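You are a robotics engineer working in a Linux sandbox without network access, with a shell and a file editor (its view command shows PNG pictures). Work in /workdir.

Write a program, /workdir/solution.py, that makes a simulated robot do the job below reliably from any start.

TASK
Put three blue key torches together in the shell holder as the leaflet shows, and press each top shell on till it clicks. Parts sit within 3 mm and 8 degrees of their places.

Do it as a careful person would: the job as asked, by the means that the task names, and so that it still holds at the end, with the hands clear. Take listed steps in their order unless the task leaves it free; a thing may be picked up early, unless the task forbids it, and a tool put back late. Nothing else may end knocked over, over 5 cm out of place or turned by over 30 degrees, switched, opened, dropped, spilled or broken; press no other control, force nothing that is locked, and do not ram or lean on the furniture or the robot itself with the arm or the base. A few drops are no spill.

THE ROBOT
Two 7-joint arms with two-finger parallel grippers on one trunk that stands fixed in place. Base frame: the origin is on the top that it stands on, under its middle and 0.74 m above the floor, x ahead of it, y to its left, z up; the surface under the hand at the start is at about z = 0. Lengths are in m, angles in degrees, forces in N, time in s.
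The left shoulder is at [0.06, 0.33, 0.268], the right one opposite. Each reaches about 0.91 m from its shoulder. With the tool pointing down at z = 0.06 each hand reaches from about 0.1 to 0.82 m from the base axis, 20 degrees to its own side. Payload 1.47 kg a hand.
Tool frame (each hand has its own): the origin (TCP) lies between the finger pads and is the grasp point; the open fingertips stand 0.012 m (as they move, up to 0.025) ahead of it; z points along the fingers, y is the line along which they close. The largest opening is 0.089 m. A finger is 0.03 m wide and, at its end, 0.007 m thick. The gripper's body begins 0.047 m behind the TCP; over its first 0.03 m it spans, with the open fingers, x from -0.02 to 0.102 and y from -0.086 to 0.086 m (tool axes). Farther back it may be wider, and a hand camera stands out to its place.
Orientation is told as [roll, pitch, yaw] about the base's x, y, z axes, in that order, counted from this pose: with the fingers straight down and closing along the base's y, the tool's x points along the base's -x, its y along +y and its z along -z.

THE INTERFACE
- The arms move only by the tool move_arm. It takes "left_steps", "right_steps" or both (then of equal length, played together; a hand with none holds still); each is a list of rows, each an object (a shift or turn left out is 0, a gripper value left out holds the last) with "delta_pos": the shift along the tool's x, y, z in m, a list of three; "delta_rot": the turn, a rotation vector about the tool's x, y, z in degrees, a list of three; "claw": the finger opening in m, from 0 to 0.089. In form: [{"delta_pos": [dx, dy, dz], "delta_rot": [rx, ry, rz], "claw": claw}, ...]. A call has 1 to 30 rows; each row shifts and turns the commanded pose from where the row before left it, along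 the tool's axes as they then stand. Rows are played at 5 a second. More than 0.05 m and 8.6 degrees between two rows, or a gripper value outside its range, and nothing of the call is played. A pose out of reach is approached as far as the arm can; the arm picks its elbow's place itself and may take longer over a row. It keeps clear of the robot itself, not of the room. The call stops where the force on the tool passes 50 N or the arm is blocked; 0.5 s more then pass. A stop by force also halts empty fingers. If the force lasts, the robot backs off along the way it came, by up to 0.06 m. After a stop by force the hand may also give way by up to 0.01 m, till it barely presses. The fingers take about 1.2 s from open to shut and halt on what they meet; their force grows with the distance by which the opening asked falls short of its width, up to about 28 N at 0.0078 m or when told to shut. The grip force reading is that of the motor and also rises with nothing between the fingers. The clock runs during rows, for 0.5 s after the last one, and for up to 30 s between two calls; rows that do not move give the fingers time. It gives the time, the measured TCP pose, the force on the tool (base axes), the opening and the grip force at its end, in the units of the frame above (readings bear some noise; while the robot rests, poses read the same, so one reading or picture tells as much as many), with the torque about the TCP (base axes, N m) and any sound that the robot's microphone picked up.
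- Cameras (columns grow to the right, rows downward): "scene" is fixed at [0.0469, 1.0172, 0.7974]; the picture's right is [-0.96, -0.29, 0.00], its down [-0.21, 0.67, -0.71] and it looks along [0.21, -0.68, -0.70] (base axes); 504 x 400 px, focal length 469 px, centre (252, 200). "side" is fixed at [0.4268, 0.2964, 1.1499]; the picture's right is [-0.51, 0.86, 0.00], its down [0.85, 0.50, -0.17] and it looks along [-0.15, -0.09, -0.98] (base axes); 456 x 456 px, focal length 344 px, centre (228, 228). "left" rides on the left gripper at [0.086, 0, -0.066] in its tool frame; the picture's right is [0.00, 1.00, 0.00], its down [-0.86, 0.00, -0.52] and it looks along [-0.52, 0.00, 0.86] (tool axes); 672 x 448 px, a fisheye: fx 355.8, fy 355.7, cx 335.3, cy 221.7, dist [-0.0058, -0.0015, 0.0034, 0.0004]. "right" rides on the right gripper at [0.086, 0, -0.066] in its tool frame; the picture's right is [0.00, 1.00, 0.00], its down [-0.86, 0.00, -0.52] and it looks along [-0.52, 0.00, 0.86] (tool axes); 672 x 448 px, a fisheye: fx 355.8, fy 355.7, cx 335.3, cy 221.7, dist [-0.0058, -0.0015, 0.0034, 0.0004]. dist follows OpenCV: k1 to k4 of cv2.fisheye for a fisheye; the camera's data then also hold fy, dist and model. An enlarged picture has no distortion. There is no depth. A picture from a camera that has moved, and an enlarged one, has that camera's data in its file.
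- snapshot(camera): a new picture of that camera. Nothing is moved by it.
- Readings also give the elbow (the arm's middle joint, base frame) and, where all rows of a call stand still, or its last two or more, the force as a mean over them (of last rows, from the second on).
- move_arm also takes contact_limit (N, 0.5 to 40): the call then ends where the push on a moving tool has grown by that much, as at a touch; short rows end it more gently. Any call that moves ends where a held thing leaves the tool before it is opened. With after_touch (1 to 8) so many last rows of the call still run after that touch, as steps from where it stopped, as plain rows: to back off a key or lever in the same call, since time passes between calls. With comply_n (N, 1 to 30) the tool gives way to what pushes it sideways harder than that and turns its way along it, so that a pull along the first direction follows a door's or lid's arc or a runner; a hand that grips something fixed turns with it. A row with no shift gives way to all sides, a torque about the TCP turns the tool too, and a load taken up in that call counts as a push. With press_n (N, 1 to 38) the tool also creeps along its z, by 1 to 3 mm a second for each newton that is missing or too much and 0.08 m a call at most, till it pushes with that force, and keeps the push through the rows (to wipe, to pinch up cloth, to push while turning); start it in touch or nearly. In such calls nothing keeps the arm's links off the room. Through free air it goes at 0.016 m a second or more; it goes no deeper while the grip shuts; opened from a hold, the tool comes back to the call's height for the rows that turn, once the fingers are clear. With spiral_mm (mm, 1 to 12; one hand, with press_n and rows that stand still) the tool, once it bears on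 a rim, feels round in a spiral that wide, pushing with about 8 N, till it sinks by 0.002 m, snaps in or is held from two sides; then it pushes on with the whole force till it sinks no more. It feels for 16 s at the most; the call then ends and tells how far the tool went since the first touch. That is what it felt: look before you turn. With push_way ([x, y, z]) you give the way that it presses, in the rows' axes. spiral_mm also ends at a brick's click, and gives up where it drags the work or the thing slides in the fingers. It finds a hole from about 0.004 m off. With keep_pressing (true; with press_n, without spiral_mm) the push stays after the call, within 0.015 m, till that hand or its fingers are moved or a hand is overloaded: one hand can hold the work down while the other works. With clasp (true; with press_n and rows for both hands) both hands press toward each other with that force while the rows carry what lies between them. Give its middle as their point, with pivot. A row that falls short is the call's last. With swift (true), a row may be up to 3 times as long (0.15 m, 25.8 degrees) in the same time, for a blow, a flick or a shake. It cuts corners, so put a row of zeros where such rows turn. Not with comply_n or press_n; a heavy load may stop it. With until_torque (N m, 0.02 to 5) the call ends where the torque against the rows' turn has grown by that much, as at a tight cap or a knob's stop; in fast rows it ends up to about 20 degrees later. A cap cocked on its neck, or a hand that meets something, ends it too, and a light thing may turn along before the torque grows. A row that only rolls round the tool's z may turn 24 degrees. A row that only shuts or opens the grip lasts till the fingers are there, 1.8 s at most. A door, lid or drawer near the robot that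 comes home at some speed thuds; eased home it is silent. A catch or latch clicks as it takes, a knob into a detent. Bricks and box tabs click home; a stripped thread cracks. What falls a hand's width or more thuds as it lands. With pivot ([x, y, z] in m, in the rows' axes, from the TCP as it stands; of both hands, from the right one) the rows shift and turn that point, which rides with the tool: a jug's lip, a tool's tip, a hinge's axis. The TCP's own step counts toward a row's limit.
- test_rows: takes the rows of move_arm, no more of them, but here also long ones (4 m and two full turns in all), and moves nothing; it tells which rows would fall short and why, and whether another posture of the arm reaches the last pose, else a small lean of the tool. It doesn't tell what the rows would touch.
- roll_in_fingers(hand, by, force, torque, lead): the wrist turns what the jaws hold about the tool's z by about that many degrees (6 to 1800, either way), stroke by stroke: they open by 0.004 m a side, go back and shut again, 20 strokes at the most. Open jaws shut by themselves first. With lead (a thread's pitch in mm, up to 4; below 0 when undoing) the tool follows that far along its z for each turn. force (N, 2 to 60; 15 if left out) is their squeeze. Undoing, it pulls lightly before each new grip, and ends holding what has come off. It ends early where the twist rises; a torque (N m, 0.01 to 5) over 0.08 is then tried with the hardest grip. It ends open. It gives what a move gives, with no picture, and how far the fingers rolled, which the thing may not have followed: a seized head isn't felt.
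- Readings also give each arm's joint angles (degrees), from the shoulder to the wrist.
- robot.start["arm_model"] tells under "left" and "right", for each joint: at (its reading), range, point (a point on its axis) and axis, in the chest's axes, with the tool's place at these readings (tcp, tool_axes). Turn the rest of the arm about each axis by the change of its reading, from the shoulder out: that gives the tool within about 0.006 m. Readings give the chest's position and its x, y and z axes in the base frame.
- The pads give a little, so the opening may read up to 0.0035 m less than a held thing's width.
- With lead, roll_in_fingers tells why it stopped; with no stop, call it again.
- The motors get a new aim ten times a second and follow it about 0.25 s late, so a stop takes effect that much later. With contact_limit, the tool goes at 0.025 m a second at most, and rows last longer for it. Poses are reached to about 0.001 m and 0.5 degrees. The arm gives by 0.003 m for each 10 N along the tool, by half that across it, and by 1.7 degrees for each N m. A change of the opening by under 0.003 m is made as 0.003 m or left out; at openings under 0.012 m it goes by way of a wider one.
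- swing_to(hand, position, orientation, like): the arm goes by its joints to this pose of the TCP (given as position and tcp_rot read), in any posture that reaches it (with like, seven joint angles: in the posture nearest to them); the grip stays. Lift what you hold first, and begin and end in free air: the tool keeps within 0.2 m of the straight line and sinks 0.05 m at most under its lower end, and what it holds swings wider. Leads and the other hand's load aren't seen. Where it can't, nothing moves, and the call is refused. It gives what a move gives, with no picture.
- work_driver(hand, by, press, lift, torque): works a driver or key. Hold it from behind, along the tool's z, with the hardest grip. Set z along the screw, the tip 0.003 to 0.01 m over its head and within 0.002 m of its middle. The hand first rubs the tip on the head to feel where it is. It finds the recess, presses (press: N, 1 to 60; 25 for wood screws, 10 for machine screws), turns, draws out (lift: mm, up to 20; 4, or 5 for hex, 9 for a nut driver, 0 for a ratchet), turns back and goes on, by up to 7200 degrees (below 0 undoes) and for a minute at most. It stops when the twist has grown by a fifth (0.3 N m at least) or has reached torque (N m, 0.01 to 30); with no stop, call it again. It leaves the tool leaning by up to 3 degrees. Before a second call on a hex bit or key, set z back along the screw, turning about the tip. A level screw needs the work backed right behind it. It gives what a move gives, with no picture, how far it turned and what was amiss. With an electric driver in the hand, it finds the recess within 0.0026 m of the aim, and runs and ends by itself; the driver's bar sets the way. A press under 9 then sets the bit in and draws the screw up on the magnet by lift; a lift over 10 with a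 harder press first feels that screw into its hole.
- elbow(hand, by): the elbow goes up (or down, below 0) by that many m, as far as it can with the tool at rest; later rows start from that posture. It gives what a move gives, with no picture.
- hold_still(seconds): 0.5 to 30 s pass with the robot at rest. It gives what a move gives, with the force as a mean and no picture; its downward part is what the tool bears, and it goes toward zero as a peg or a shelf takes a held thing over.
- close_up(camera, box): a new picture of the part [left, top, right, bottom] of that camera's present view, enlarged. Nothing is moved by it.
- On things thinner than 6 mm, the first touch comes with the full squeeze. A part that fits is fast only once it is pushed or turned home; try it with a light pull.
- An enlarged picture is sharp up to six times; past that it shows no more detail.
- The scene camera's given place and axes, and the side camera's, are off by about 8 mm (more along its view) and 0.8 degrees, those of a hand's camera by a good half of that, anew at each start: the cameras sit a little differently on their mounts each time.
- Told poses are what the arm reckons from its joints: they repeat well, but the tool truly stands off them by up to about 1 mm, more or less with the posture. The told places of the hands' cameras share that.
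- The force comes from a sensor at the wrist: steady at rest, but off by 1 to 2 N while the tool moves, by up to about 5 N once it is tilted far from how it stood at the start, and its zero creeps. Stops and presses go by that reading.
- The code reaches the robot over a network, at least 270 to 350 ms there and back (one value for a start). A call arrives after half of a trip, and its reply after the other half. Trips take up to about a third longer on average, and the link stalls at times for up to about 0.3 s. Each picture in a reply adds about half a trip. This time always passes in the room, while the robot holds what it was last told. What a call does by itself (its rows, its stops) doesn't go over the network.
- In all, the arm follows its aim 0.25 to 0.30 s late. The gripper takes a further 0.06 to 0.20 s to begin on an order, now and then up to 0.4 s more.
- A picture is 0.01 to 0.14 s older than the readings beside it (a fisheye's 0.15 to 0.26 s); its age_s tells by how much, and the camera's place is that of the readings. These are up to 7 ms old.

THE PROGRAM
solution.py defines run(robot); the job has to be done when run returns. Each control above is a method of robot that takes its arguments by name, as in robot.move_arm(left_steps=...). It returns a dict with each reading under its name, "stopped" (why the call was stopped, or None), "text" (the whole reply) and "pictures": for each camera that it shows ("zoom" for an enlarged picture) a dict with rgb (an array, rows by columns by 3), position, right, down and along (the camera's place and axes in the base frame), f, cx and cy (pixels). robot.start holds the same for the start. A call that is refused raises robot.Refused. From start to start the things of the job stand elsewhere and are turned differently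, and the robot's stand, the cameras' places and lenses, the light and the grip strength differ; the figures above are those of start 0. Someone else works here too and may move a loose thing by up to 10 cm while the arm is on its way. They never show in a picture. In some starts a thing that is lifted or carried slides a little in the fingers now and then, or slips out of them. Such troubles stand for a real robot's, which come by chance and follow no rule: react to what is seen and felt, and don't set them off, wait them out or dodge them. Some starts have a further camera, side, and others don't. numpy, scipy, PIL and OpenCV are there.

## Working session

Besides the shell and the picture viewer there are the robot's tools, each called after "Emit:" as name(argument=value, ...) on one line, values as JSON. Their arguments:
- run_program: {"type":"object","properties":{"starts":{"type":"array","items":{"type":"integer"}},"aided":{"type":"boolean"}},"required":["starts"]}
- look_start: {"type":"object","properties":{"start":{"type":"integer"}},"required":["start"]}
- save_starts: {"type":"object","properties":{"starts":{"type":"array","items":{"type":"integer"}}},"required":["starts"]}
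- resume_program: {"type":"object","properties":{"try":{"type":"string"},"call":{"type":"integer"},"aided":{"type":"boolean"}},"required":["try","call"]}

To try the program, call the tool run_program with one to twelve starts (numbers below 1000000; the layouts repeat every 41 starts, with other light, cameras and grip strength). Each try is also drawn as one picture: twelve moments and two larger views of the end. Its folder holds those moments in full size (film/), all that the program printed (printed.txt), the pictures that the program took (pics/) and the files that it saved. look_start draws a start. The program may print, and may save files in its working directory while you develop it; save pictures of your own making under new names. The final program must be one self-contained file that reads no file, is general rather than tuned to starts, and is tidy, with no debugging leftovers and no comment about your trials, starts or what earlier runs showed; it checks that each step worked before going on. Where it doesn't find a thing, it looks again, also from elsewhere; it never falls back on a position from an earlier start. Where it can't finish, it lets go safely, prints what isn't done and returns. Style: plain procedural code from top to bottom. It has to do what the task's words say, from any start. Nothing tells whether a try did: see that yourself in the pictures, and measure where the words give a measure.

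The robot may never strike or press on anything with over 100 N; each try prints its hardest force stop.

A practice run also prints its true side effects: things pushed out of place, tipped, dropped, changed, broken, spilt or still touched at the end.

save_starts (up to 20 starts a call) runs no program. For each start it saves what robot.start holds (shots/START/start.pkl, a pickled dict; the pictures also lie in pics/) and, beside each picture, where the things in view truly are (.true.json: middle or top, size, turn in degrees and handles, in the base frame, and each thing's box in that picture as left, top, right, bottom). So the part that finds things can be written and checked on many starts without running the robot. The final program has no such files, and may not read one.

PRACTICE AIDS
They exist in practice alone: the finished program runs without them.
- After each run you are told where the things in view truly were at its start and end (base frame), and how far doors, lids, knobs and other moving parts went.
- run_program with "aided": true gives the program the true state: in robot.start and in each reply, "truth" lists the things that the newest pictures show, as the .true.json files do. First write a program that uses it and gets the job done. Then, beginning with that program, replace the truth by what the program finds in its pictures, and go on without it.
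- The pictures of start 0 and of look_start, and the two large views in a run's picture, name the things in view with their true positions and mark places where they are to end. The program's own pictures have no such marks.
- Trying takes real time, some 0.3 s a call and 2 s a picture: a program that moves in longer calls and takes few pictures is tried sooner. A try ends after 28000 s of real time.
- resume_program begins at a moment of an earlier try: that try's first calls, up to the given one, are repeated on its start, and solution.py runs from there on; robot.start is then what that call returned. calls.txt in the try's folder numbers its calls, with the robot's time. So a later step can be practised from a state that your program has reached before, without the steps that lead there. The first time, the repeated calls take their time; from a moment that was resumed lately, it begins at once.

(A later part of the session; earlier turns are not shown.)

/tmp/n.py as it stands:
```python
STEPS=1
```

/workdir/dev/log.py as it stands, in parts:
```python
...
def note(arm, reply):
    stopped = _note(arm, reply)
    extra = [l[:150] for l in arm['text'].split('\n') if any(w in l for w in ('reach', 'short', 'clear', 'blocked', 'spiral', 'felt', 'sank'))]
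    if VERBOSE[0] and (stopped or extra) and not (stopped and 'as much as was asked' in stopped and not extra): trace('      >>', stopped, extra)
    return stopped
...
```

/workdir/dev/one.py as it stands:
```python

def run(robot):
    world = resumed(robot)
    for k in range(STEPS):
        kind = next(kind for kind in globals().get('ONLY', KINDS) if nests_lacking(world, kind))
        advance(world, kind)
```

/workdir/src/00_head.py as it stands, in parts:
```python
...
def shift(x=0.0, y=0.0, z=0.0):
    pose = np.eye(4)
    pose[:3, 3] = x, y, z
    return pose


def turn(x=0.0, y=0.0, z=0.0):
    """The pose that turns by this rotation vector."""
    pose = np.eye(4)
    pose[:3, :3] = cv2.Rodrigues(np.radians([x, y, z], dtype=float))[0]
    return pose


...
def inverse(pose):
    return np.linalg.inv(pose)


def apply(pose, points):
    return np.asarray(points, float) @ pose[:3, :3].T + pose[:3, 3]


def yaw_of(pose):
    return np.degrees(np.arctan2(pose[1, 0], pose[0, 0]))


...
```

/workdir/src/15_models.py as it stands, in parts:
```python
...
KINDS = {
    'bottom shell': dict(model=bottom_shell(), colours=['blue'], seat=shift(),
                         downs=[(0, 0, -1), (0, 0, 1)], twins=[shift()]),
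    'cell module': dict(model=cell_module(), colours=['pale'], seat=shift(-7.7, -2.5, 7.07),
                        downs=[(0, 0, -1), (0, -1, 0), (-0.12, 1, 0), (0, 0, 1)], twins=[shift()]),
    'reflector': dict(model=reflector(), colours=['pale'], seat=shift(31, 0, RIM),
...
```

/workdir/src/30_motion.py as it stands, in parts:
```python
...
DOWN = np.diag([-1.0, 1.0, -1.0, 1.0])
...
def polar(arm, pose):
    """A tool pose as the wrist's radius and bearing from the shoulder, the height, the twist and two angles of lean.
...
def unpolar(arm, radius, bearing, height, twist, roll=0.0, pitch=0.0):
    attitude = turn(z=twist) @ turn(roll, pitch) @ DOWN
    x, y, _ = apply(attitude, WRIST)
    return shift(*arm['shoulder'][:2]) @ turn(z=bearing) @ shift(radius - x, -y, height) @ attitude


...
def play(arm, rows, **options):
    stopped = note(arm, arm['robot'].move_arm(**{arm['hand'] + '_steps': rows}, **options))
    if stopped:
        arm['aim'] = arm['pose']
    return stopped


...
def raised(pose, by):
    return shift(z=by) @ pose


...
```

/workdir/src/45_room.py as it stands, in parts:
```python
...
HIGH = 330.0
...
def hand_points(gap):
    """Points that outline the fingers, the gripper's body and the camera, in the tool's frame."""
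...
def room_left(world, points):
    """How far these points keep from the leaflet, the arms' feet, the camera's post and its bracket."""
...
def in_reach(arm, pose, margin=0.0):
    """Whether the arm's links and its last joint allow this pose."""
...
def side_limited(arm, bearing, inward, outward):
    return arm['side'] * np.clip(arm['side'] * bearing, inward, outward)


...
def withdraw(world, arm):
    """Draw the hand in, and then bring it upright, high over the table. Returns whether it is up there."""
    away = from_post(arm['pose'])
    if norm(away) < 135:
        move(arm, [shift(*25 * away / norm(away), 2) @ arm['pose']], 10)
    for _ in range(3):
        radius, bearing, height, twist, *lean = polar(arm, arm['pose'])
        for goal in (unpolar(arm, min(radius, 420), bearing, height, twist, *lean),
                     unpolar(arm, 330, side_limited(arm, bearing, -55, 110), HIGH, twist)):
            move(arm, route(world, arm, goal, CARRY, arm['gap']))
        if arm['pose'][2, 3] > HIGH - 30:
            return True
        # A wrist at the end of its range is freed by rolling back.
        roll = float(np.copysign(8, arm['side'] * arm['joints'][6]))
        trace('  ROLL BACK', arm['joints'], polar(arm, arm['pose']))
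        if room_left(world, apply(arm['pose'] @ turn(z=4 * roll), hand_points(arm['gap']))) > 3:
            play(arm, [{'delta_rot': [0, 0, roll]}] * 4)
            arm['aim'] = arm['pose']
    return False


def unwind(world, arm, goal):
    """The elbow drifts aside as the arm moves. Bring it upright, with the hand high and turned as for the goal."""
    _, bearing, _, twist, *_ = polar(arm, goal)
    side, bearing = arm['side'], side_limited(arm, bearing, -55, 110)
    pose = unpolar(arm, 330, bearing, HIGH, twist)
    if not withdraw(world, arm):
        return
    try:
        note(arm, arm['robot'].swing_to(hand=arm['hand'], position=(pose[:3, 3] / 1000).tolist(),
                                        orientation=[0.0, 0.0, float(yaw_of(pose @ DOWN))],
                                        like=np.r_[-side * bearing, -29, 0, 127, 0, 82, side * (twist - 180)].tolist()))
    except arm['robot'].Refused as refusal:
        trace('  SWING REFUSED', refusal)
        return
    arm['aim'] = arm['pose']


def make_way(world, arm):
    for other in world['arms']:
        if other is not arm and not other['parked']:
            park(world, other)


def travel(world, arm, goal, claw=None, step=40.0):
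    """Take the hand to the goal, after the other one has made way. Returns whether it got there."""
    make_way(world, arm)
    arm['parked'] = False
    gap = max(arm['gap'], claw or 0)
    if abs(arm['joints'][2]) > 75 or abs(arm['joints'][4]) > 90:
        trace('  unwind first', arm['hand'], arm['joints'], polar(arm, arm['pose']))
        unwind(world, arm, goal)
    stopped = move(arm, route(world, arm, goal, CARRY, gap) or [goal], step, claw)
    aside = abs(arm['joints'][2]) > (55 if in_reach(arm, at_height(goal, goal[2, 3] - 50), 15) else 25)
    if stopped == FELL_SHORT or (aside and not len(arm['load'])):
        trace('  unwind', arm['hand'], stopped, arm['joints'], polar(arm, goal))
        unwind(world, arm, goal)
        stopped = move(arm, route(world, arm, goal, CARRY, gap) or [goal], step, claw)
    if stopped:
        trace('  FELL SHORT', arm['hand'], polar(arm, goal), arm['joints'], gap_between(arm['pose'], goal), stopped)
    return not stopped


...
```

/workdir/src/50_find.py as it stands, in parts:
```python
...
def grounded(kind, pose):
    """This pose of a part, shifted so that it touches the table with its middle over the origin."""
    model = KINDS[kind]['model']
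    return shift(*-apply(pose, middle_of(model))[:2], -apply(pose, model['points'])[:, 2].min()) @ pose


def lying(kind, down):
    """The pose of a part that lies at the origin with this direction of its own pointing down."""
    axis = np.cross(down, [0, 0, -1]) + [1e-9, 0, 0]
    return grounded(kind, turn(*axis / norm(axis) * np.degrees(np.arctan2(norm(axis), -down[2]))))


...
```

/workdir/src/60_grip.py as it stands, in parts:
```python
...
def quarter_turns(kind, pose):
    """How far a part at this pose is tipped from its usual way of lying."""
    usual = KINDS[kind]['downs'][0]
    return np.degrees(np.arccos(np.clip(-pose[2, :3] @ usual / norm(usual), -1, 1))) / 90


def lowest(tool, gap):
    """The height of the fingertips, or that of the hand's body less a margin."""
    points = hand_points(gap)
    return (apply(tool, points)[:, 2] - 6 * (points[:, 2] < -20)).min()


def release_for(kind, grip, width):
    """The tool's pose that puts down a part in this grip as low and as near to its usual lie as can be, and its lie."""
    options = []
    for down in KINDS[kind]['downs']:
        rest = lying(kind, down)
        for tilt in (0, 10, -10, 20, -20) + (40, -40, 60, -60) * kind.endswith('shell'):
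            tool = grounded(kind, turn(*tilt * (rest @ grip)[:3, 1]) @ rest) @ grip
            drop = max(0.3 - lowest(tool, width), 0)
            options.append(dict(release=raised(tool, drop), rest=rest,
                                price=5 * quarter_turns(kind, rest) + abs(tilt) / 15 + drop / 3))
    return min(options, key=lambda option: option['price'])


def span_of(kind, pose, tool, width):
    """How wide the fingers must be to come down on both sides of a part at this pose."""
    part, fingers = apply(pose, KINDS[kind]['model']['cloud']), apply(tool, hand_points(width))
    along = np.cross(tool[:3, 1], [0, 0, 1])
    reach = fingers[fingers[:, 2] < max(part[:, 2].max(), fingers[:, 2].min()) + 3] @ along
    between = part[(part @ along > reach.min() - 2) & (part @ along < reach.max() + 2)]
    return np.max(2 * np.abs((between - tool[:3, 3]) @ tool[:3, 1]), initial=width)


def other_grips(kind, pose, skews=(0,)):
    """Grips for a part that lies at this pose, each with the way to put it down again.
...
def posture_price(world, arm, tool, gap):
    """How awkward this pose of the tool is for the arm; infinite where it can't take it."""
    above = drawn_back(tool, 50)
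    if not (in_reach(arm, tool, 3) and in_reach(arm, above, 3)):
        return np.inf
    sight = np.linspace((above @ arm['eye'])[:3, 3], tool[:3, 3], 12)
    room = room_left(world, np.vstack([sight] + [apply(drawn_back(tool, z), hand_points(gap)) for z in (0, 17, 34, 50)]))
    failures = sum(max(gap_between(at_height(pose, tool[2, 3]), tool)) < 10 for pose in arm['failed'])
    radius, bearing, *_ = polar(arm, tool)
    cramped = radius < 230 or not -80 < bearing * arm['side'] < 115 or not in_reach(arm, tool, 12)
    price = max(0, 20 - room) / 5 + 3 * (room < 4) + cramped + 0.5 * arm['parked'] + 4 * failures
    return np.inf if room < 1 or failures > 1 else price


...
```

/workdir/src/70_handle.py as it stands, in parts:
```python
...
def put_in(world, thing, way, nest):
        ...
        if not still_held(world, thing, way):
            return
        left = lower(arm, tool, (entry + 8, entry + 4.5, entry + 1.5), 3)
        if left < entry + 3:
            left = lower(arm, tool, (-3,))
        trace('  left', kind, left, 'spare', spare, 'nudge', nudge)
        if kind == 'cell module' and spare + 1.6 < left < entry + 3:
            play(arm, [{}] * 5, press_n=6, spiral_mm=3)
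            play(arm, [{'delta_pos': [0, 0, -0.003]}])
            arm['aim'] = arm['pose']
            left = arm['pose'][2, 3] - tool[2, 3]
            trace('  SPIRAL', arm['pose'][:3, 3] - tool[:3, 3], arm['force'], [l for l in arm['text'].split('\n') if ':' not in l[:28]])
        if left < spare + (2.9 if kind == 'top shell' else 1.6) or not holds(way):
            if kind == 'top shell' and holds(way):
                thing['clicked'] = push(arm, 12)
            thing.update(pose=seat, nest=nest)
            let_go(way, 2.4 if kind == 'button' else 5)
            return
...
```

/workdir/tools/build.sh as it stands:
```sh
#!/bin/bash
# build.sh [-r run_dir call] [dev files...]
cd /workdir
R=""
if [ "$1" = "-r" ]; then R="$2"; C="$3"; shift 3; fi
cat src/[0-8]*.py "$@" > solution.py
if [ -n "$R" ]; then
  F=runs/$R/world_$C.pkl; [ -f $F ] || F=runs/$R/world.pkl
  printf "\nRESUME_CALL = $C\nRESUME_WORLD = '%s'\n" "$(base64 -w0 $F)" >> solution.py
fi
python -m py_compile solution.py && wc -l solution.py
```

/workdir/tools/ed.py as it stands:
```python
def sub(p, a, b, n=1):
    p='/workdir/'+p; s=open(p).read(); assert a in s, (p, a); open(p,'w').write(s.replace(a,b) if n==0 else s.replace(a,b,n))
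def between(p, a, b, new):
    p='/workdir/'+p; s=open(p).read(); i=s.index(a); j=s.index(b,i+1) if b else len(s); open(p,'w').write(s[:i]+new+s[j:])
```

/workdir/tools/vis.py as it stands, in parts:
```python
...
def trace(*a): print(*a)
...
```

```bash
cd /workdir; sed -n 106,140p runs/065_start54/log.txt | sed 's/  */ /g; s/\[ /[/g' | cut -c1-150; echo; sed -n 76,185p runs/065_start56/log.txt | sed 's/  */ /g; s/\[ /[/g' | cut -c1-190
```

```text
cell module to 0 right price 0.68 
[51] look cell module right [493.36 174.73 -0.13 0.62 0.34 -179.13] moved [0.61 -0.33 0.18 -0.5 0.2 -0.56] [0.83, 0.83, 0.48]
 lower 5 [0.01 0.17 5.13] [-0.09 0.1 -0.13] [0.1 -0.3 -0.1] 26.0
 lower 0 [0.01 0.27 -0.27] [-0.09 0.1 -0.13] [0.2 -0.3 -0.2] 26.0
 gripped -0.27 14.0 [0.26 -0.26 -0.08] [0.11 0.37 -0.07]
[52] held [-0.73 -0.52 -0.3 -0.22 0.36 0.46] 0.68 gap 14.0
 grip off 0 0.57 0.58
[53] nest 0 [0.81 -0.54 0.37 -0.09 0.23 -0.5 ] 0.63
 lower 7.5 [0.1 -0.35 7.31] [-0.08 -0.14 0.08] [0. -0.4 -0.1] 14.0
 lower -3 [0. 0.45 4.01] [-0.08 -0.14 0.08] [-0.4 -0.6 0. ] 14.0
 left cell module 4.01 spare 0 nudge (0, 0)
 >> stopped in row 5 (right hand): it sank and bears again, or is held from two sides; the commanded pose is now the measured one ['stopped in row 5 (
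 SPIRAL [-0.4 0.45 1.91] [0.2 -0.4 -0.5] ["right joints allow a turn about the tool's z of: [160.0, -270.0]"]
 STUCK
[54] held [-0.02 -0.03 0.05 -0.02 0.06 0.02] 0.71 gap 14.0
 grip off 0 0.58 0.64
[55] nest 0 [0.71 -0.34 0.56 -0.12 0.2 -0.34] 0.65
 lower 7.5 [0.03 -0.35 7.47] [0.03 -0.12 -0.09] [0.3 -0.5 -0.5] 14.0
 lower -3 [-0.37 0.45 3.17] [0.03 -0.12 0.01] [0. -0.6 -0.6] 14.0
 left cell module 3.17 spare 0 nudge (0, 0.5)
 >> stopped in row 5 (right hand): it sank and bears again, or is held from two sides; the commanded pose is now the measured one ['stopped in row 5 (
 SPIRAL [-3.47 1.15 1.67] [0. -0.2 -0.5] ["right joints allow a turn about the tool's z of: [160.0, -270.0]"]
 STUCK
[56] held [0.05 0.01 0.13 0.08 0.1 0.01] 0.73 gap 14.0
 grip off 0 0.51 0.72
[57] nest 0 [-1.2 0.09 0.34 -0.07 0.3 0.04] 0.65
 lower 7.5 [1.05 0.02 7.71] [-0.04 -0.03 -0.31] [-0.1 -0.1 -0.3] 14.0
 lower -3 [0.25 -0.18 -0.89] [-0.04 -0.03 -0.31] [0.2 0.1 0.1] 14.0
 left cell module -0.89 spare 0 nudge (0, -0.5)
 opened 19.2 [0.17 -0.04 -0.3 ]
[58] nest 0 [-0.14 -0.38 0.11 -0.05 0.2 -0.11] 0.7
 check cell module [-0.64 -0.23 -1.04 -0.3 -0.1 0.18] 0.8 
=== saved at call 189 cpu 61.99
cell module to 1 left price 1.71 relay
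[59] look cell module left [223.73 405.09 -0.5 -0.3 0.01 -108.26] moved [-0.32 1.27 0.09 -0.24 -0.4 -0.14] [0.85, 0.85, 0.51]

[44] look bottom shell right [336.07 186.97 0.13 -0. 0.05 -171.26] moved [-1.27 0.22 -0.46 -0.21 0.36 -0.7 ] [0.68, 0.68, 0.16]
 lower 5 [-0.12 0.04 5.18] [-0.03 0.2 -0.16] [0. 0. 0.1] 56.8
 lower 0 [-0.12 0.04 -0.32] [0.16 -0.3 -0.26] [0. -0.2 0.3] 56.8
 gripped -0.32 44.0 [0.14 -0.13 0.36] [-0.12 0.14 -0.02]
 >> stopped in row 17 (right hand): the held thing left the tool; the commanded pose is now the measured one []
 FELL SHORT right [480.34 39.24 79.65 321.1 0.02 0.04] [38.8, 20.1, 7.3, 117.4, -3.9, 42.7, -79.5] ((65.48058194177959), (52.34473165561763)) stopped in row 17 (right hand): the held thing l
 LOST bottom shell [424.71 26.21 48.88 0.24 0.11 -52.26] 36.0 time: 288.6 ng left the tool; the commanded pose is now the measured one
 opened 49.1 [0.1 -0.18 0.09]
[45] [46] identify blue [369.01 44.34] [('bott', (0.11)), ('bott', (0.09)), ('bott', (0.08)), ('bott', (0.89)), ('bott', (0.15)), ('bott', (0.14)), ('top ', (0.28)), ('top ', (0.16)), ('top 
 found bottom shell [372.69 43.36 28.96 112.99 -140.06 -1.39] -102.22 0.89
=== saved at call 128 cpu 51.49
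bottom shell to 1 right price 12.09 relay
[47] look bottom shell right [372.31 42.3 27.33 113. -139.85 -0.94] moved [1.13 0.12 1.62 0.12 0.3 -0.09] [0.47, 0.46, 0.21]
 lower 5 [-0.44 0.32 4.65] [0.1 0.3 -0.03] [0.1 -0.2 0.1] 50.0
 lower 0 [0.66 -0.28 0.15] [0.06 -0.2 0.04] [0.4 -0.6 0.2] 50.0
 gripped 0.15 32.5 [0.2 -0.26 -0.02] [-0.14 -0.18 0.05]
 unwind first right [17.1, 1.5, 27.6, 148.3, 91.8, 18.5, 60.2] [317.73 31.52 80.4 46.11 0.61 -35.9 ]
 >> stopped (right hand): the held thing left the tool; the commanded pose is now the measured one []
 lower 5 [0.68 0.16 5.5 ] [0.16 -0.22 0.05] [0.3 -0.3 -0.2] 25.2
 lower -6 [0.48 -0.04 -5.8 ] [0.16 -0.22 0.07] [-0.1 0.1 -0.3] 25.2
 LOST bottom shell [347.02 233.62 26.86 -46.54 -46.84 -80.51] 25.2 time: 343.5 st axes: [[1.0, 0.0, 0.0], [0.0, 1.0, 0.0], [0.0, 0.0, 1.0]]
 opened 43.2 [0.28 -0.14 -0.43]
 unwind first right [57.0, 28.4, -17.7, 137.9, 130.4, 80.8, -163.2] [355.95 36.44 96.9 233.29 -0.1 84.3 ]
[48] [49] [50] identify blue [278.09 -160.18] [('bott', (0.08)), ('bott', (0.08)), ('bott', (0.07)), ('bott', (0.27)), ('bott', (0.16)), ('bott', (0.13)), ('top ', (0.26)), ('top ', (0.15)),
[51] [52] [53] confirm [276.6 -161.52 22.02 -159. 57.84 -6.86] 0.9 0.67 rise -1.51 turned 0.71
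 confirm [280.82 -159.43 18.83 78.61 158.28 -22.14] 0.17 0.2 rise 4.19 turned 8.89
 confirm [286.19 -150.94 32.64 -176.02 16.84 4.38] 0.16 0.22 rise -9.96 turned 7.03
 confirm [277.58 -163.95 17.95 52.69 153.38 39.54] 0.15 0.11 rise 4.65 turned 9.75
 confirm [291.18 -160.64 39.67 -49.12 -154.48 18.98] 0.14 0.12 rise 8.69 turned 2.83
hunt bottom shell [278.09 -160.18 18. ] 20 [(0.79), (0.11), (0.15), (0.04), (0.13)] [276.58 -161.53 20.51 -159. 57.84 -6.86]
=== saved at call 157 cpu 69.52
bottom shell to 1 left price 1.0 
[54] look bottom shell left [450.44 370.15 -0.1 0.06 -0.34 59.19] moved [-0.44 -1.19 -1.09 -0.05 -0.03 -0.25] [0.72, 0.72, 0.13]
 lower 5 [-0.22 0.63 4.59] [-0.01 0.01 -0.01] [-0.8 0.2 0.6] 55.9
 lower 0 [0.38 -0.37 -0.41] [-0.01 0.01 -0.11] [-0.8 -0.1 0.7] 55.9
 gripped -0.41 44.0 [-0.76 -0.09 0.83] [0.68 -0.37 -0.01]
[55] held [0.55 -0.35 -0.03 -0.18 -0.08 0.47] 0.64 gap 44.0
 grip off 0 -0.45 0.38
[56] nest 1 [-0.32 -0.76 -0.67 0.4 -0.23 -0.03] 0.77
 lower 10.5 [0.63 0.2 10.06] [0.21 -0.1 -0.16] [-1.1 -0.1 0.8] 44.0
 lower -3 [-0.17 -0.3 0.16] [0.21 -0.1 -0.16] [-1. 0.2 0.9] 44.0
 left bottom shell 0.16 spare 0 nudge (0, 0)
 opened 49.6 [-1.09 0.06 0.64]
[57] nest 1 [-0.44 -1.09 -0.19 -0.01 -0.42 0.16] 0.73
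 check bottom shell [-0.45 -1.1 -0.18 -0.07 -0.42 0.16] 0.73 
=== saved at call 179 cpu 74.29
bottom shell to 2 left price 11.4 relay
[58] look bottom shell left [276.09 -162.99 21.69 -159.01 56.97 -6.85] moved [0.58 1.17 -1.44 0.27 -0.15 -0.54] [0.79, 0.79, 0.13]
 lower 5 [0.06 -0.22 5.06] [-0.14 0.11 0.03] [-1. 0.1 0.9] 57.6
 lower -9 [0.26 0.28 -2.04] [-0.12 0.09 -0.07] [-1. 0.2 1.6] 57.6
 gripped -1.14 43.2 [-1.19 0.12 0.93] [-0.14 -0.02 -0.74]
 lower 5 [0.17 0.33 5.29] [-0.13 -0.09 -0.35] [-0.6 0.1 0.6] 43.2
 lower -6 [0.27 0.43 -0.01] [-0.13 -0.09 -0.35] [-1.2 -0.1 1.3] 43.2
 laid bottom shell [347.71 182.79 19.86 165.42 69.64 0.34]
 opened 51.2 [-1.05 -0.1 0.9 ]
=== saved at call 195 cpu 76.9
bottom shell to 2 left price 7.43 relay
[59] look bottom shell left [347.66 181.86 19.25 165.66 70.08 0.3 ] moved [-0.12 0.33 -0.05 -0.19 0.13 -0.52] [0.81, 0.81, 0.22]
 lower 5 [-0.18 -0.48 5.36] [0.12 -0.07 0.08] [-1.3 -0.2 1.3] 55.9
 lower -9 [0.22 -0.68 -1.94] [0.12 -0.07 0.08] [-1.1 -0.4 1.9] 55.9
 gripped -0.24 44.0 [-1.31 -0.11 1.24] [0.32 0.42 0.26]
 >> stopped in row 3 (left hand): the arm was blocked (hand on something outside); the commanded pose is now the measured one ['stopped in row 3 (left hand): the arm was blocked (hand on som
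 STOP FAILED
 unwind first left [-85.2, -70.1, 142.5, 143.0, 111.6, -40.2, 9.1] [257.78 -40.39 97.9 265.85 0.56 83.41]
 SWING REFUSED it found no way there; nothing moved
 >> stopped in row 3 (left hand): the arm was blocked (hand on something outside); the commanded pose is now the measured one ['stopped in row 3 (left hand): the arm was blocked (hand on som
 STOP FAILED
 >> stopped in row 3 (left hand): the arm was blocked (hand on something outside); the commanded pose is now the measured one ['stopped in row 3 (left hand): the arm was blocked (hand on som
 STOP FAILED
 >> None ['left hand out of reach, approached as far as the arm can: row 11 (row 11: joint 2, 6 at its end (1 is at the shoulder); short by 0.014 m and 3.0 degre']
 unwind left fell short [44.2, 117.7, -62.3, 151.7, 31.5, -94.5, 101.9] [212.1 78.59 97.54 101.76 -0. 84. ]
 >> None ['left hand out of reach, approached as far as the arm can: row 2 (row 2: joint 2, 6 at its end (1 is at the shoulder); short by 0.019 m and 7.0 degrees']
 ROLL BACK [43.9, 117.0, -64.6, 152.8, 28.7, -95.4, 103.0] [215.36 37.94 106. 159.26 0.3 83.4 ]
 >> None ['left hand out of reach, approached as far as the arm can: row 1 (row 1: joint 2, 6 at its end (1 is at the shoulder); short by 0.016 m and 6.0 degrees']
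 ROLL BACK [44.3, 117.6, -66.3, 153.3, 26.4, -95.0, 72.4] [216.98 37.25 108.6 128.32 -43.42 70.04]
 >> None ['left hand out of reach, approached as far as the arm can: row 2 (row 2: joint 2, 6 at its end (1 is at the shoulder); short by 0.019 m and 7.0 degrees']
 ROLL BACK [44.9, 117.4, -68.0, 154.4, 24.1, -94.7, 41.2] [217.03 36.46 115.6 97.39 -73.62 35.87]
 >> None ['left hand out of reach, approached as far as the arm can: row 1 (row 1: joint 2, 6 at its end (1 is at the shoulder); short by 0.007 m and 2.0 degrees']
 FELL SHORT left [212.1 78.59 97.54 101.76 -0. 84. ] [44.8, 117.0, -69.1, 155.1, 21.4, -94.8, 10.5] ((119.02067597662251), (93.98573425145678)) fell short
 STOP FAILED
 >> None ['left hand out of reach, approached as far as the arm can: row 2 (row 2: joint 2, 6 at its end (1 is at the shoulder); short by 0.007 m and 0.0 degrees']
 >> None ["left hand out of reach, approached as far as the arm can: row 17 (row 17: the arm would meet the robot's body; short by 0.009 m and 2.0 degrees)"]
 unwind left fell short [105.7, 93.8, -107.5, 140.8, -97.5, -69.9, 22.1] [330.16 -61.8 77.85 107.96 0.17 -35.9 ]
 SWING REFUSED it found no way there; nothing moved
 lower 5 [0.5 -0.4 5.4] [0.14 0.1 -0.08] [-0.8 -0.1 1. ] 44.0
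 lower -6 [0.2 -0.6 0. ] [-0.14 -0.2 0.08] [-0.7 0. 1.9] 44.0
 laid bottom shell [347.86 181.31 19.32 -165.67 -70.12 -0.49]
 opened 48.8 [-0.74 -0.27 1.32]
=== saved at call 236 cpu 79.56
bottom shell to 2 left price 7.62 relay
 unwind first left [123.5, 60.4, -82.0, 128.5, -146.9, -46.7, 68.7] [330.63 -61.8 77.4 107.9 0.26 -36.1 ]
[60] look bottom shell left [348.06 181.58 19.41 165.38 70.72 0.45] moved [0.33 -0.04 -0.09 -0.2 -0.12 -0.43] [0.81, 0.81, 0.22]
 lower 5 [0.94 0.11 4.8 ] [0.08 -0.32 -0.18] [-0.8 -0.1 1.6] 55.9
 lower -9 [0.74 -0.39 -2. ] [0.08 -0.32 -0.18] [-0.9 -0.5 2.3] 55.9
 gripped -0.27 44.0 [-0.67 -0.08 1.49] [-0.46 0.41 0.3 ]
 lower 5 [0.44 -0.44 5.08] [0.06 0.07 0.14] [-1.3 -0.4 2.1] 44.0
 lower -6 [0.24 -0.54 -5.12] [-0.04 0.17 -0.01] [-1.1 -0.6 3. ] 44.0
 laid bottom shell [466.52 411.68 38.49 -23.84 56.86 40.62]
 opened 48.8 [-1.05 -0.64 2.31]
=== saved at call 255 cpu 82.1
bottom shell to 2 left price 0.0 
 unwind first left [-17.1, 29.4, 56.3, 161.9, -99.8, 108.0, 175.3] [228.36 -45.7 97.8 271.1 -0. 84.4 ]
[61] look bottom shell left [457.64 407.96 -0.94 -0.07 2.41 39.75] moved [-17.05 3.64 -1.04 0.85 2.2 -5.59] [0.12, 0.2, 0.14]
[62] [63] identify blue [451.17 404.8 ] [('bott', (0.75)), ('bott', (0.12)), ('bott', (0.11)), ('bott', (0.23)), ('bott', (0.19)), ('bott', (0.17)), ('top ', (0.42)), ('top ', (0.17)), ('top
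 found bottom shell [452.61 404.41 0.86 -0.1 -0.12 40.07] 40.07 0.75
=== saved at call 262 cpu 89.17
bottom shell to 2 left price 0.0 
[64] look bottom shell left [452.5 404.22 0.33 0.04 -0.58 39.86] moved [-0.2 -0.07 -0.53 -0.02 -0.47 -0.21] [0.72, 0.72, 0.16]
 lower 5 [0.06 -0.4 5.21] [-0.05 -0.25 0.16] [-1. 0.3 1. ] 55.9
 lower 0 [-0.34 -0.3 0.51] [0.35 0.04 -0.34] [-0.8 0.4 1.1] 55.9
```

```bash
cd /workdir; for s in 55 57 58; do echo == $s; grep -n -E "check swivel|  ring |ASKEW|left swivel|left top" runs/065_start$s/log.txt | sed 's/  */ /g; s/\[ /[/g' | cut -c1-120; done
```

```text
== 55
310: left swivel ring 0.09 spare 0 nudge (0, 0)
317: check swivel ring [0.49 -0.05 -1.45 -1.56 -1.08 0.07] 0.65 
329: left swivel ring 0.22 spare 0 nudge (0, 0)
334: check swivel ring [-0.04 0.67 -0.63 -1.99 1.23 -0.15] 0.6 
347: left swivel ring -0.11 spare 0 nudge (0, 0)
353: check swivel ring [0.48 0.24 -0.67 -1.98 0.87 0.22] 0.6 
360: check swivel ring [0.36 -0.24 -0.61 1.42 0.81 0.1 ] 0.65 
370: left top shell 1.47 spare 0 nudge (0, 0)
376: ring [0.36 -1.44 -1.42 2.1 1.55 -0.88] 0.55
383: check swivel ring [-1.12 0.06 -1.18 0.31 1.11 -0.38] 0.57 
394: left top shell 1.73 spare 0 nudge (0, 0)
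400: ring [0.6 0.7 -1.42 0.01 2.7 -4.38] 0.51
420: check swivel ring [0.31 -0.23 -0.85 -0.17 0.6 0.34] 0.63 
429: check swivel ring [-0.19 0.8 -0.99 -0.36 0.92 0.43] 0.48 
439: left top shell 2.23 spare 0 nudge (0, 0)
445: ring [-0.05 -0.21 -1.52 0.65 3.49 0.34] 0.49
== 57
283: left swivel ring 0.15 spare 0 nudge (0, 0)
288: check swivel ring [0.4 0.63 -1.08 -3.83 -0.24 0.09] 0.63 
301: left swivel ring 0.38 spare 0 nudge (0, 0)
306: check swivel ring [0.47 0.45 -0.71 -4.64 -1.49 -0.43] 0.64 
323: left swivel ring 0.34 spare 0 nudge (0, 0)
328: check swivel ring [0.54 0.4 -1.1 -0.67 0.27 -0.4 ] 0.61 
335: check swivel ring [0.35 0.37 -0.9 1.09 0.96 0.22] 0.63 
346: left top shell 1.94 spare 0 nudge (0, 0)
352: ring [0.16 -0.24 -1.36 0.83 3.24 1.03] 0.49
358: check swivel ring [0.51 0.29 -1.29 2.12 -0.54 -0.37] 0.62 
369: left top shell 2.09 spare 0 nudge (0, 0)
375: ring [0.41 -0.64 -0.97 -0.75 3.83 1.31] 0.48
381: check swivel ring [-0.52 -0.22 -1.12 0.29 1.09 -0.43] 0.58 
392: left top shell 1.9 spare 0 nudge (0, 0)
398: ring [0.75 2.18 -3.71 -2.55 0.37 -1.47] 0.51
399: RING ASKEW
403: ring [-0.76 0.75 -1.39 -1.29 5.9 0.55] 0.48
== 58
319: left swivel ring 0.87 spare 0 nudge (0, 0)
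325: check swivel ring [1.11 -0.3 -0.98 0.55 1.37 -0.1 ] 0.6 
337: left swivel ring 0.63 spare 0 nudge (0, 0)
342: check swivel ring [1.07 0.28 -0.7 1.62 1.34 -0.29] 0.62 
355: left swivel ring 0.67 spare 0 nudge (0, 0)
361: check swivel ring [0.04 0.17 -0.7 1.69 1. -0.39] 0.62 
368: check swivel ring [1.1 -0.33 -0.75 0.84 0.97 -0.02] 0.58 
378: left top shell 1.67 spare 0 nudge (0, 0)
384: ring [0.34 -0.43 -1.26 2.24 1.21 -2.37] 0.56
390: check swivel ring [-0.94 0.53 -1.53 0.46 2.12 0.01] 0.44 
401: left top shell 1.51 spare 0 nudge (0, 0)
407: ring [0.31 0.51 -1.19 -0.24 3.95 -1.06] 0.51
414: check swivel ring [0.02 0.37 -0.64 -1.01 0.72 -0.24] 0.62 
424: left top shell 2.05 spare 0 nudge (0, 0)
430: ring [0.14 1.66 -0.94 2.73 0.68 -2.48] 0.48
431: RING ASKEW
435: ring [1.28 0.2 -3.22 3.1 -1.43 -0.63] 0.52
```

```bash
cd /workdir; cat > /tmp/e.py <<'E'
exec(open('tools/ed.py').read())
sub('src/70_handle.py',"""            play(arm, [{'delta_pos': [0, 0, -0.003]}])
""","")
sub('src/45_room.py',"""    if abs(arm['joints'][2]) > 75 or abs(arm['joints'][4]) > 90:
""","""    if (abs(arm['joints'][2]) > 75 or abs(arm['joints'][4]) > 100) and not len(arm['load']):
""")
sub('src/45_room.py',"""        if room_left(world, apply(arm['pose'] @ turn(z=4 * roll), hand_points(arm['gap']))) > 3:
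""","""        room = room_left(world, apply(arm['pose'] @ turn(z=4 * roll), hand_points(arm['gap'])))
        if abs(arm['joints'][6]) > 165 and room > 3:
""")
between('src/45_room.py',"def unwind(","def make_way(",'''def unwind(world, arm, goal):
    """The elbow drifts aside as the arm moves. Bring it upright, with the hand high and turned as for the goal."""
    _, bearing, _, wanted, *_ = polar(arm, goal)
    side, bearing = arm['side'], side_limited(arm, bearing, -55, 110)
    for twist in (wanted, 180, 60, 300) * withdraw(world, arm):
        pose = unpolar(arm, 330, bearing, HIGH, twist)
        try:
            note(arm, arm['robot'].swing_to(hand=arm['hand'], position=(pose[:3, 3] / 1000).tolist(),
                                            orientation=[0.0, 0.0, float(yaw_of(pose @ DOWN))],
                                            like=np.r_[-side * bearing, -29, 0, 127, 0, 82, side * (twist - 180)].tolist()))
        except arm['robot'].Refused as refusal:
            trace('  SWING REFUSED', refusal)
            continue
        arm['aim'] = arm['pose']
        return


''')
between('src/60_grip.py',"def release_for(","def span_of(",'''def release_for(kind, grip, width):
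    """The tool's pose that puts down a part in this grip as low and as near to its usual lie as can be, and its lie.

    A shell can be stood on one end, to topple the right way. With the tool nearly level, the wrist would meet the table.
    """
    options = []
    for down in KINDS[kind]['downs']:
        rest = lying(kind, down)
        for tilt in (0, 10, -10, 20, -20) + (40, -40, 60, -60, 70, -70) * kind.endswith('shell'):
            tool = grounded(kind, turn(*tilt * (rest @ grip)[:3, 1]) @ rest) @ grip
            drop, level = max(0.3 - lowest(tool, width), 0), max(tool[2, 2] + 0.45, 0)
            options.append(dict(release=raised(tool, drop), rest=rest,
                                price=5 * quarter_turns(kind, rest) + abs(tilt) / 15 + drop / 3 + 40 * level))
    return min(options, key=lambda option: option['price'])


''')
sub('src/60_grip.py',"""    radius, bearing, *_ = polar(arm, tool)
    cramped = radius < 230 or not -80 < bearing * arm['side'] < 115 or not in_reach(arm, tool, 12)
""","""    radius, bearing, *_ = polar(arm, tool)
    sideways = abs(apply(turn(z=-bearing), tool[:3, 2])[1])
    cramped = radius < 230 or not -80 < bearing * arm['side'] < 115 or sideways > 0.6 or not in_reach(arm, tool, 12)
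""")
E
python /tmp/e.py
cat > /tmp/t.py <<'E'
exec(open('/workdir/tools/vis.py').read())
for kind in KINDS:
    for down in KINDS[kind]['downs'][1:]:
        pose=lying(kind,down); print(kind,down)
        for g in other_grips(kind,pose)[:5]:
            tool=pose@g['pose']; lean=lambda t: np.degrees(np.arctan2(t[2,0],-t[2,2])).round()
            held=g['release']@inverse(g['pose'])
            print('   price %.1f'%g['price'],'w',g['width'],'pick lean',lean(tool),'z %.0f'%tool[2,3],'release lean',lean(g['release']),'z %.0f'%g['release'][2,3],'rest',round(quarter_turns(kind,g['rest']),1),'low',min(apply(held@t,KINDS[kind]['model']['points'])[:,2].min() for t in [shift()]).round(1),'x-axis z',held[2,0].round(2))
E
python /tmp/t.py
```

```text
bottom shell (0, 0, 1)
   price 7.6 w 44.4 pick lean 58.0 z 26 release lean -52.0 z 65 rest 0.0 low 0.0 x-axis z -0.94
   price 10.0 w 44.4 pick lean 0.0 z 26 release lean 0.0 z 26 rest 2.0 low 0.0 x-axis z 0.0
   price 10.0 w 44.4 pick lean -0.0 z 26 release lean -0.0 z 26 rest 2.0 low 0.0 x-axis z 0.0
   price 10.5 w 32.7 pick lean 48.0 z 28 release lean -62.0 z 76 rest 0.0 low 1.4 x-axis z 0.94
   price 10.6 w 32.7 pick lean 58.0 z 27 release lean -52.0 z 79 rest 0.0 low 0.0 x-axis z 0.94
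cell module (0, -1, 0)
   price 4.1 w 32 pick lean 58.0 z 29 release lean -22.0 z 29 rest 0.0 low 0.2 x-axis z -0.0
   price 4.2 w 32 pick lean 48.0 z 31 release lean -22.0 z 29 rest 0.0 low -0.0 x-axis z -0.0
   price 5.0 w 17.85 pick lean -0.0 z 27 release lean -0.0 z 27 rest 1.0 low 0.0 x-axis z 0.0
   price 5.0 w 17.85 pick lean 0.0 z 27 release lean 0.0 z 27 rest 1.0 low 0.0 x-axis z 0.0
   price 5.2 w 32 pick lean -36.0 z 32 release lean 34.0 z 29 rest 0.0 low 4.8 x-axis z 0.0
cell module (-0.12, 1, 0)
   price 4.7 w 32 pick lean 58.0 z 29 release lean -22.0 z 29 rest 0.0 low 0.6 x-axis z -0.0
   price 4.8 w 32 pick lean 48.0 z 31 release lean -22.0 z 29 rest 0.0 low 0.4 x-axis z -0.0
   price 5.0 w 17.85 pick lean 0.0 z 27 release lean 0.0 z 27 rest 1.0 low 0.0 x-axis z 0.12
   price 5.0 w 17.85 pick lean -0.0 z 27 release lean -0.0 z 27 rest 1.0 low 0.0 x-axis z 0.12
   price 5.6 w 17.85 pick lean 12.0 z 29 release lean 12.0 z 29 rest 1.0 low 0.0 x-axis z 0.12
cell module (0, 0, 1)
   price 9.1 w 32 pick lean 58.0 z 27 release lean -22.0 z 30 rest 1.0 low -0.0 x-axis z -0.0
   price 9.2 w 32 pick lean 48.0 z 29 release lean -22.0 z 30 rest 1.0 low 0.0 x-axis z -0.0
   price 9.9 w 32 pick lean 36.0 z 30 release lean -34.0 z 29 rest 1.0 low 3.7 x-axis z -0.0
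   price 9.9 w 32 pick lean -36.0 z 30 release lean 34.0 z 29 rest 1.0 low 3.7 x-axis z 0.0
   price 10.0 w 13.9 pick lean 0.0 z 28 release lean 0.0 z 28 rest 2.0 low 0.0 x-axis z 0.0
reflector (1, 0, 0)
   price 4.2 w 27.8 pick lean 58.0 z 27 release lean -26.0 z 32 rest 0.0 low -0.0 x-axis z -0.1
   price 4.2 w 27.8 pick lean 58.0 z 27 release lean -26.0 z 32 rest 0.0 low 0.0 x-axis z -0.1
   price 4.2 w 27.8 pick lean 58.0 z 27 release lean -26.0 z 32 rest 0.0 low -0.0 x-axis z -0.1
   price 4.2 w 27.8 pick lean 58.0 z 27 release lean -26.0 z 32 rest 0.0 low -0.0 x-axis z -0.1
   price 4.2 w 27.8 pick lean 58.0 z 27 release lean -26.0 z 32 rest 0.0 low -0.0 x-axis z -0.1
reflector (-1, 0, 0)
   price 1.3 w 27.8 pick lean -0.0 z 39 release lean 56.0 z 29 rest 0.0 low 0.0 x-axis z 0.56
   price 1.3 w 27.8 pick lean -0.0 z 39 release lean 56.0 z 29 rest 0.0 low 0.0 x-axis z 0.56
   price 1.3 w 27.8 pick lean -0.0 z 39 release lean 56.0 z 29 rest 0.0 low 0.0 x-axis z 0.56
   price 1.3 w 27.8 pick lean 0.0 z 39 release lean 56.0 z 29 rest 0.0 low -0.0 x-axis z 0.56
   price 1.3 w 27.8 pick lean 0.0 z 39 release lean 56.0 z 29 rest 0.0 low -0.0 x-axis z 0.56
button (0, -1, 0)
   price 5.0 w 7.55 pick lean -0.0 z 25 release lean -0.0 z 25 rest 1.0 low -0.0 x-axis z 0.0
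   price 5.0 w 7.55 pick lean 0.0 z 25 release lean 0.0 z 25 rest 1.0 low -0.0 x-axis z 0.0
   price 5.0 w 7.55 pick lean 0.0 z 25 release lean -0.0 z 25 rest 1.0 low -0.0 x-axis z 0.0
   price 5.0 w 7.55 pick lean 0.0 z 25 release lean -0.0 z 25 rest 1.0 low -0.0 x-axis z 0.0
   price 5.5 w 13.1 pick lean 58.0 z 27 release lean -12.0 z 28 rest 0.0 low 0.8 x-axis z -0.0
button (0, 1, 0)
   price 5.0 w 7.55 pick lean 0.0 z 25 release lean 0.0 z 25 rest 1.0 low 0.0 x-axis z 0.0
   price 5.0 w 7.55 pick lean -0.0 z 25 release lean -0.0 z 25 rest 1.0 low 0.0 x-axis z 0.0
   price 5.0 w 7.55 pick lean 0.0 z 25 release lean -0.0 z 25 rest 1.0 low 0.0 x-axis z 0.0
   price 5.0 w 7.55 pick lean 0.0 z 25 release lean -0.0 z 25 rest 1.0 low 0.0 x-axis z 0.0
   price 5.6 w 7.55 pick lean 12.0 z 28 release lean 12.0 z 28 rest 1.0 low 0.0 x-axis z -0.0
button (1, 0.45, 0)
   price 5.0 w 7.55 pick lean 0.0 z 25 release lean 0.0 z 25 rest 1.0 low -0.0 x-axis z -0.91
   price 5.0 w 7.55 pick lean 0.0 z 25 release lean 0.0 z 25 rest 1.0 low -0.0 x-axis z -0.91
   price 5.6 w 7.55 pick lean 12.0 z 28 release lean 12.0 z 28 rest 1.0 low -0.0 x-axis z -0.91
   price 5.6 w 7.55 pick lean -12.0 z 28 release lean -12.0 z 28 rest 1.0 low -0.0 x-axis z -0.91
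   price 5.6 w 7.55 pick lean -12.0 z 28 release lean -12.0 z 28 rest 1.0 low 0.0 x-axis z -0.91
top shell (0, 0, 1)
   price 7.6 w 44.4 pick lean 58.0 z 29 release lean -52.0 z 63 rest 0.0 low 0.0 x-axis z -0.94
   price 10.0 w 44.4 pick lean 0.0 z 29 release lean 0.0 z 29 rest 2.0 low 0.0 x-axis z 0.0
   price 10.0 w 44.4 pick lean -0.0 z 29 release lean -0.0 z 29 rest 2.0 low 0.0 x-axis z 0.0
   price 10.1 w 32.7 pick lean 48.0 z 31 release lean -62.0 z 77 rest 0.0 low -0.0 x-axis z 0.94
   price 10.6 w 32.7 pick lean 58.0 z 29 release lean -52.0 z 82 rest 0.0 low -0.0 x-axis z 0.94
```

```bash
cd /workdir; echo "STEPS=3" > /tmp/n.py; tools/build.sh -r 065_start56 157 dev/log.py /tmp/n.py dev/one.py; echo "STEPS=3" > /tmp/n.py; tools/build.sh -r 065_start56 179 dev/log.py /tmp/n.py dev/one.py; grep -n -E "saved at call (59|6)|^top shell to|found top|hunt top" runs/057_start53/log.txt | cut -c1-170
```

```text
1950 solution.py
1950 solution.py
51:  found top shell [ 153.1  -190.38  -16.97    0.59    0.34 -109.45] -109.45 0.74
55:  found top shell [ 459.08 -194.8   -15.87   -0.81   -0.42  174.9 ] 174.9 0.76
57:  found top shell [ 330.69 -295.04  -15.7     1.08    4.39  151.51] 151.57 0.74
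405:top shell to 0 right price 0.0 
431:top shell to 1 right price 0.0 
456:=== saved at call 594 cpu 150.83
457:top shell to 2 right price 0.81 relay
468:  found top shell [ 307.77 -314.1    32.32  120.94 -133.01   -0.09] -95.44 0.74
469:=== saved at call 609 cpu 156.72
470:top shell to 2 right price 6.81 relay
480:  found top shell [ 310.32 -380.83   32.74 -135.63  118.05    2.73] -82.08 0.66
481:=== saved at call 623 cpu 162.54
482:top shell to 2 right price 6.87 relay
497:hunt top shell [325.15 161.82  18.  ] 20 [(0.4), (0.2), (0.18)] [318.68 148.72  66.62 138.39  91.87  -0.82]
503:hunt top shell [325.15 161.82  18.  ] 20 [(0.4), (0.55), (0.24), (0.51), (0.29)] [323.81 149.58  66.7  147.27  95.69 -22.7 ]
504:=== saved at call 645 cpu 267.54
505:top shell to 2 left price 11.17 relay
531:=== saved at call 685 cpu 269.76
532:top shell to 2 left price 5.9 relay
540:hunt top shell [325.19 161.32  18.  ] 20 [(0.35), (0.48), (0.17), (0.15), (0.12)] [330.63 165.3   63.57 159.45  60.94 -14.84]
546:hunt top shell [325.19 161.32  18.  ] 20 [(0.3), (0.35), (0.48), (0.2), (0.5)] [329.54 167.86  63.15 150.61  62.38 -14.35]
547:=== saved at call 695 cpu 373.76
548:top shell to 2 left price 6.61 relay
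567:top shell to 2 left price 10.06 relay
570:top shell to 2 left price 7.82 relay
581:top shell to 2 left price 0.0 
592:  found top shell [285.36 538.05 -14.76   0.43   0.14   1.93] 1.93 0.88
594:top shell to 2 left price 0.0 
610:  found top shell [ 329.    443.4   -15.19    0.24   -0.27 -126.16] -126.16 0.88
612:top shell to 2 left price 0.0 
```

Emit:
resume_program(try="065_start56", call=179)

```text
start 56: the program ran to its end; ended at 523 s after 41 calls; force stops 0; side effects: none; picture: runs/066_start56/film.png
truly, at the start (base frame, m): bottom shell middle [0.448, 0.164, 0.01], turned 74.0 degrees; cell module middle [0.214, -0.105, 0.009], turned -53.0 degrees; lamp reflector middle [0.103, -0.019, 0.012], turned -41.0 degrees; large button middle [0.247, -0.039, 0.004], turned -178.0 degrees; swivel ring middle [0.268, -0.232, 0.013], turned -4.0 degrees; bottom shell middle [0.448, 0.372, 0.01], turned 59.0 degrees; cell module middle [0.306, 0.38, 0.009], turned -113.0 degrees; lamp reflector middle [0.244, 0.03, 0.012], turned -144.0 degrees; large button middle [0.169, 0.211, 0.004], turned 91.0 degrees; swivel ring middle [0.264, -0.288, 0.013], turned -4.0 degrees; bottom shell middle [0.334, 0.183, 0.01], turned -171.0 degrees; cell module middle [0.258, 0.263, 0.009], turned -15.0 degrees; lamp reflector middle [0.153, -0.088, 0.012], turned 31.0 degrees; large button middle [0.148, 0.107, 0.004], turned 145.0 degrees; swivel ring middle [0.261, -0.344, 0.013], turned -4.0 degrees; top shell middle [0.409, -0.239, 0.008], turned -4.0 degrees
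truly, at the end (base frame, m): bottom shell middle [0.385, -0.106, 0.018], turned 0.0 degrees; cell module middle [0.2, -0.106, 0.009], turned -85.0 degrees; lamp reflector middle [0.103, -0.019, 0.012], turned -41.0 degrees; large button middle [0.247, -0.039, 0.004], turned -178.0 degrees; swivel ring middle [0.268, -0.232, 0.013], turned -4.0 degrees; bottom shell middle [0.385, -0.027, 0.018], turned 0.0 degrees; cell module middle [0.306, 0.38, 0.009], turned -113.0 degrees; lamp reflector middle [0.244, 0.03, 0.012], turned -144.0 degrees; large button middle [0.169, 0.211, 0.004], turned 91.0 degrees; swivel ring middle [0.264, -0.288, 0.013], turned -4.0 degrees; bottom shell middle [0.366, 0.206, 0.01], turned -158.0 degrees; cell module middle [0.258, 0.263, 0.009], turned -15.0 degrees; lamp reflector middle [0.153, -0.088, 0.012], turned 31.0 degrees; swivel ring middle [0.261, -0.344, 0.013], turned -4.0 degrees; top shell middle [0.409, -0.239, 0.008], turned -4.0 degrees; top shell middle [0.573, -0.332, 0.008], turned -170.0 degrees
```

```bash
cd /workdir; cat runs/066_start56/log.txt | sed 's/  */ /g; s/\[ /[/g' | cut -c1-190
```

```text
bottom shell to 2 left price 11.4 relay
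[0] look bottom shell left [276.25 -162.85 21.83 -158.81 56.79 -6.72] moved [0.61 0.94 -1.53 0.49 -0.32 -0.59] [0.81, 0.81, 0.13]
 lower 5 [-0.09 -0.2 4.73] [-0.06 -0.11 0.12] [-1.1 -0.1 0.9] 57.6
 lower -9 [-0.29 -0.4 -2.27] [-0.16 -0.11 0.12] [-1. 0.5 1.6] 57.6
 gripped -1.41 43.2 [-1.22 -0.08 0.75] [-0.19 0.6 -0.97]
 lower 5 [-0.03 0.83 4.89] [0.05 0.01 -0.25] [-1.1 -0.5 0.6] 43.2
 lower -6 [0.27 0.33 0.19] [0.07 0.01 -0.35] [-0.9 0. 1.3] 43.2
 laid bottom shell [348.27 182.73 20.37 165.85 69.19 -0.11]
 opened 51.2 [-0.93 -0.04 0.94]
=== saved at call 195 cpu 3.58
 asked left [341.6 -68.8 25.95 294.14 0. 58. ] 44.4 56.4 9.47 every row is in reach
bottom shell to 2 left price 9.47 relay
 unwind left None [46.5, 14.7, 29.5, 141.8, -54.0, 77.9, 161.4] [374.79 -78.38 73.67 303.73 0. 58. ]
[1] look bottom shell left [347.55 182.45 19.31 165.8 68.82 -0.11] moved [0.22 -0.17 -0.11 -0.42 -0.25 0.26] [0.89, 0.89, 0.14]
 lower 5 [0.32 0.17 5.7 ] [-0.29 0.15 -0.08] [-1.4 -0.3 1.8] 55.9
 lower -9 [0.22 -0.23 -1.6 ] [0.03 0.15 -0.02] [-1.6 -0.4 2.2] 55.9
 gripped -0.38 44.0 [-1.3 -0.19 1.73] [0.02 -0.13 -0.4 ]
 lower 5 [-0.04 0.15 4.68] [0.18 -0.2 -0.09] [-0.8 0.2 0.4] 44.0
 lower -6 [0.46 -0.05 0.78] [0.1 -0.1 -0.16] [-1. 0.6 0.9] 44.0
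 laid bottom shell [334.52 189.04 42.01 79.69 33.49 -114.31]
 opened 48.8 [-0.96 0.17 0.4 ]
=== saved at call 215 cpu 6.27
bottom shell to 2 left price 0.0 
[2] look bottom shell left [326.24 179.48 0.35 0.99 -1.32 -134.88] moved [3.21 1. 0.25 1.26 0.31 -0.24] [0.08, 0.1, 0.1]
[3] [4] identify blue [366.75 208.59] [('bott', (0.77)), ('bott', (0.13)), ('bott', (0.11)), ('bott', (0.25)), ('bott', (0.2)), ('bott', (0.17)), ('top ', (0.37)), ('top ', (0.16)), ('top ',
 found bottom shell [364.5 208.99 0.65 -0.49 0.17 -157.54] -157.54 0.77
=== saved at call 220 cpu 14.02
```

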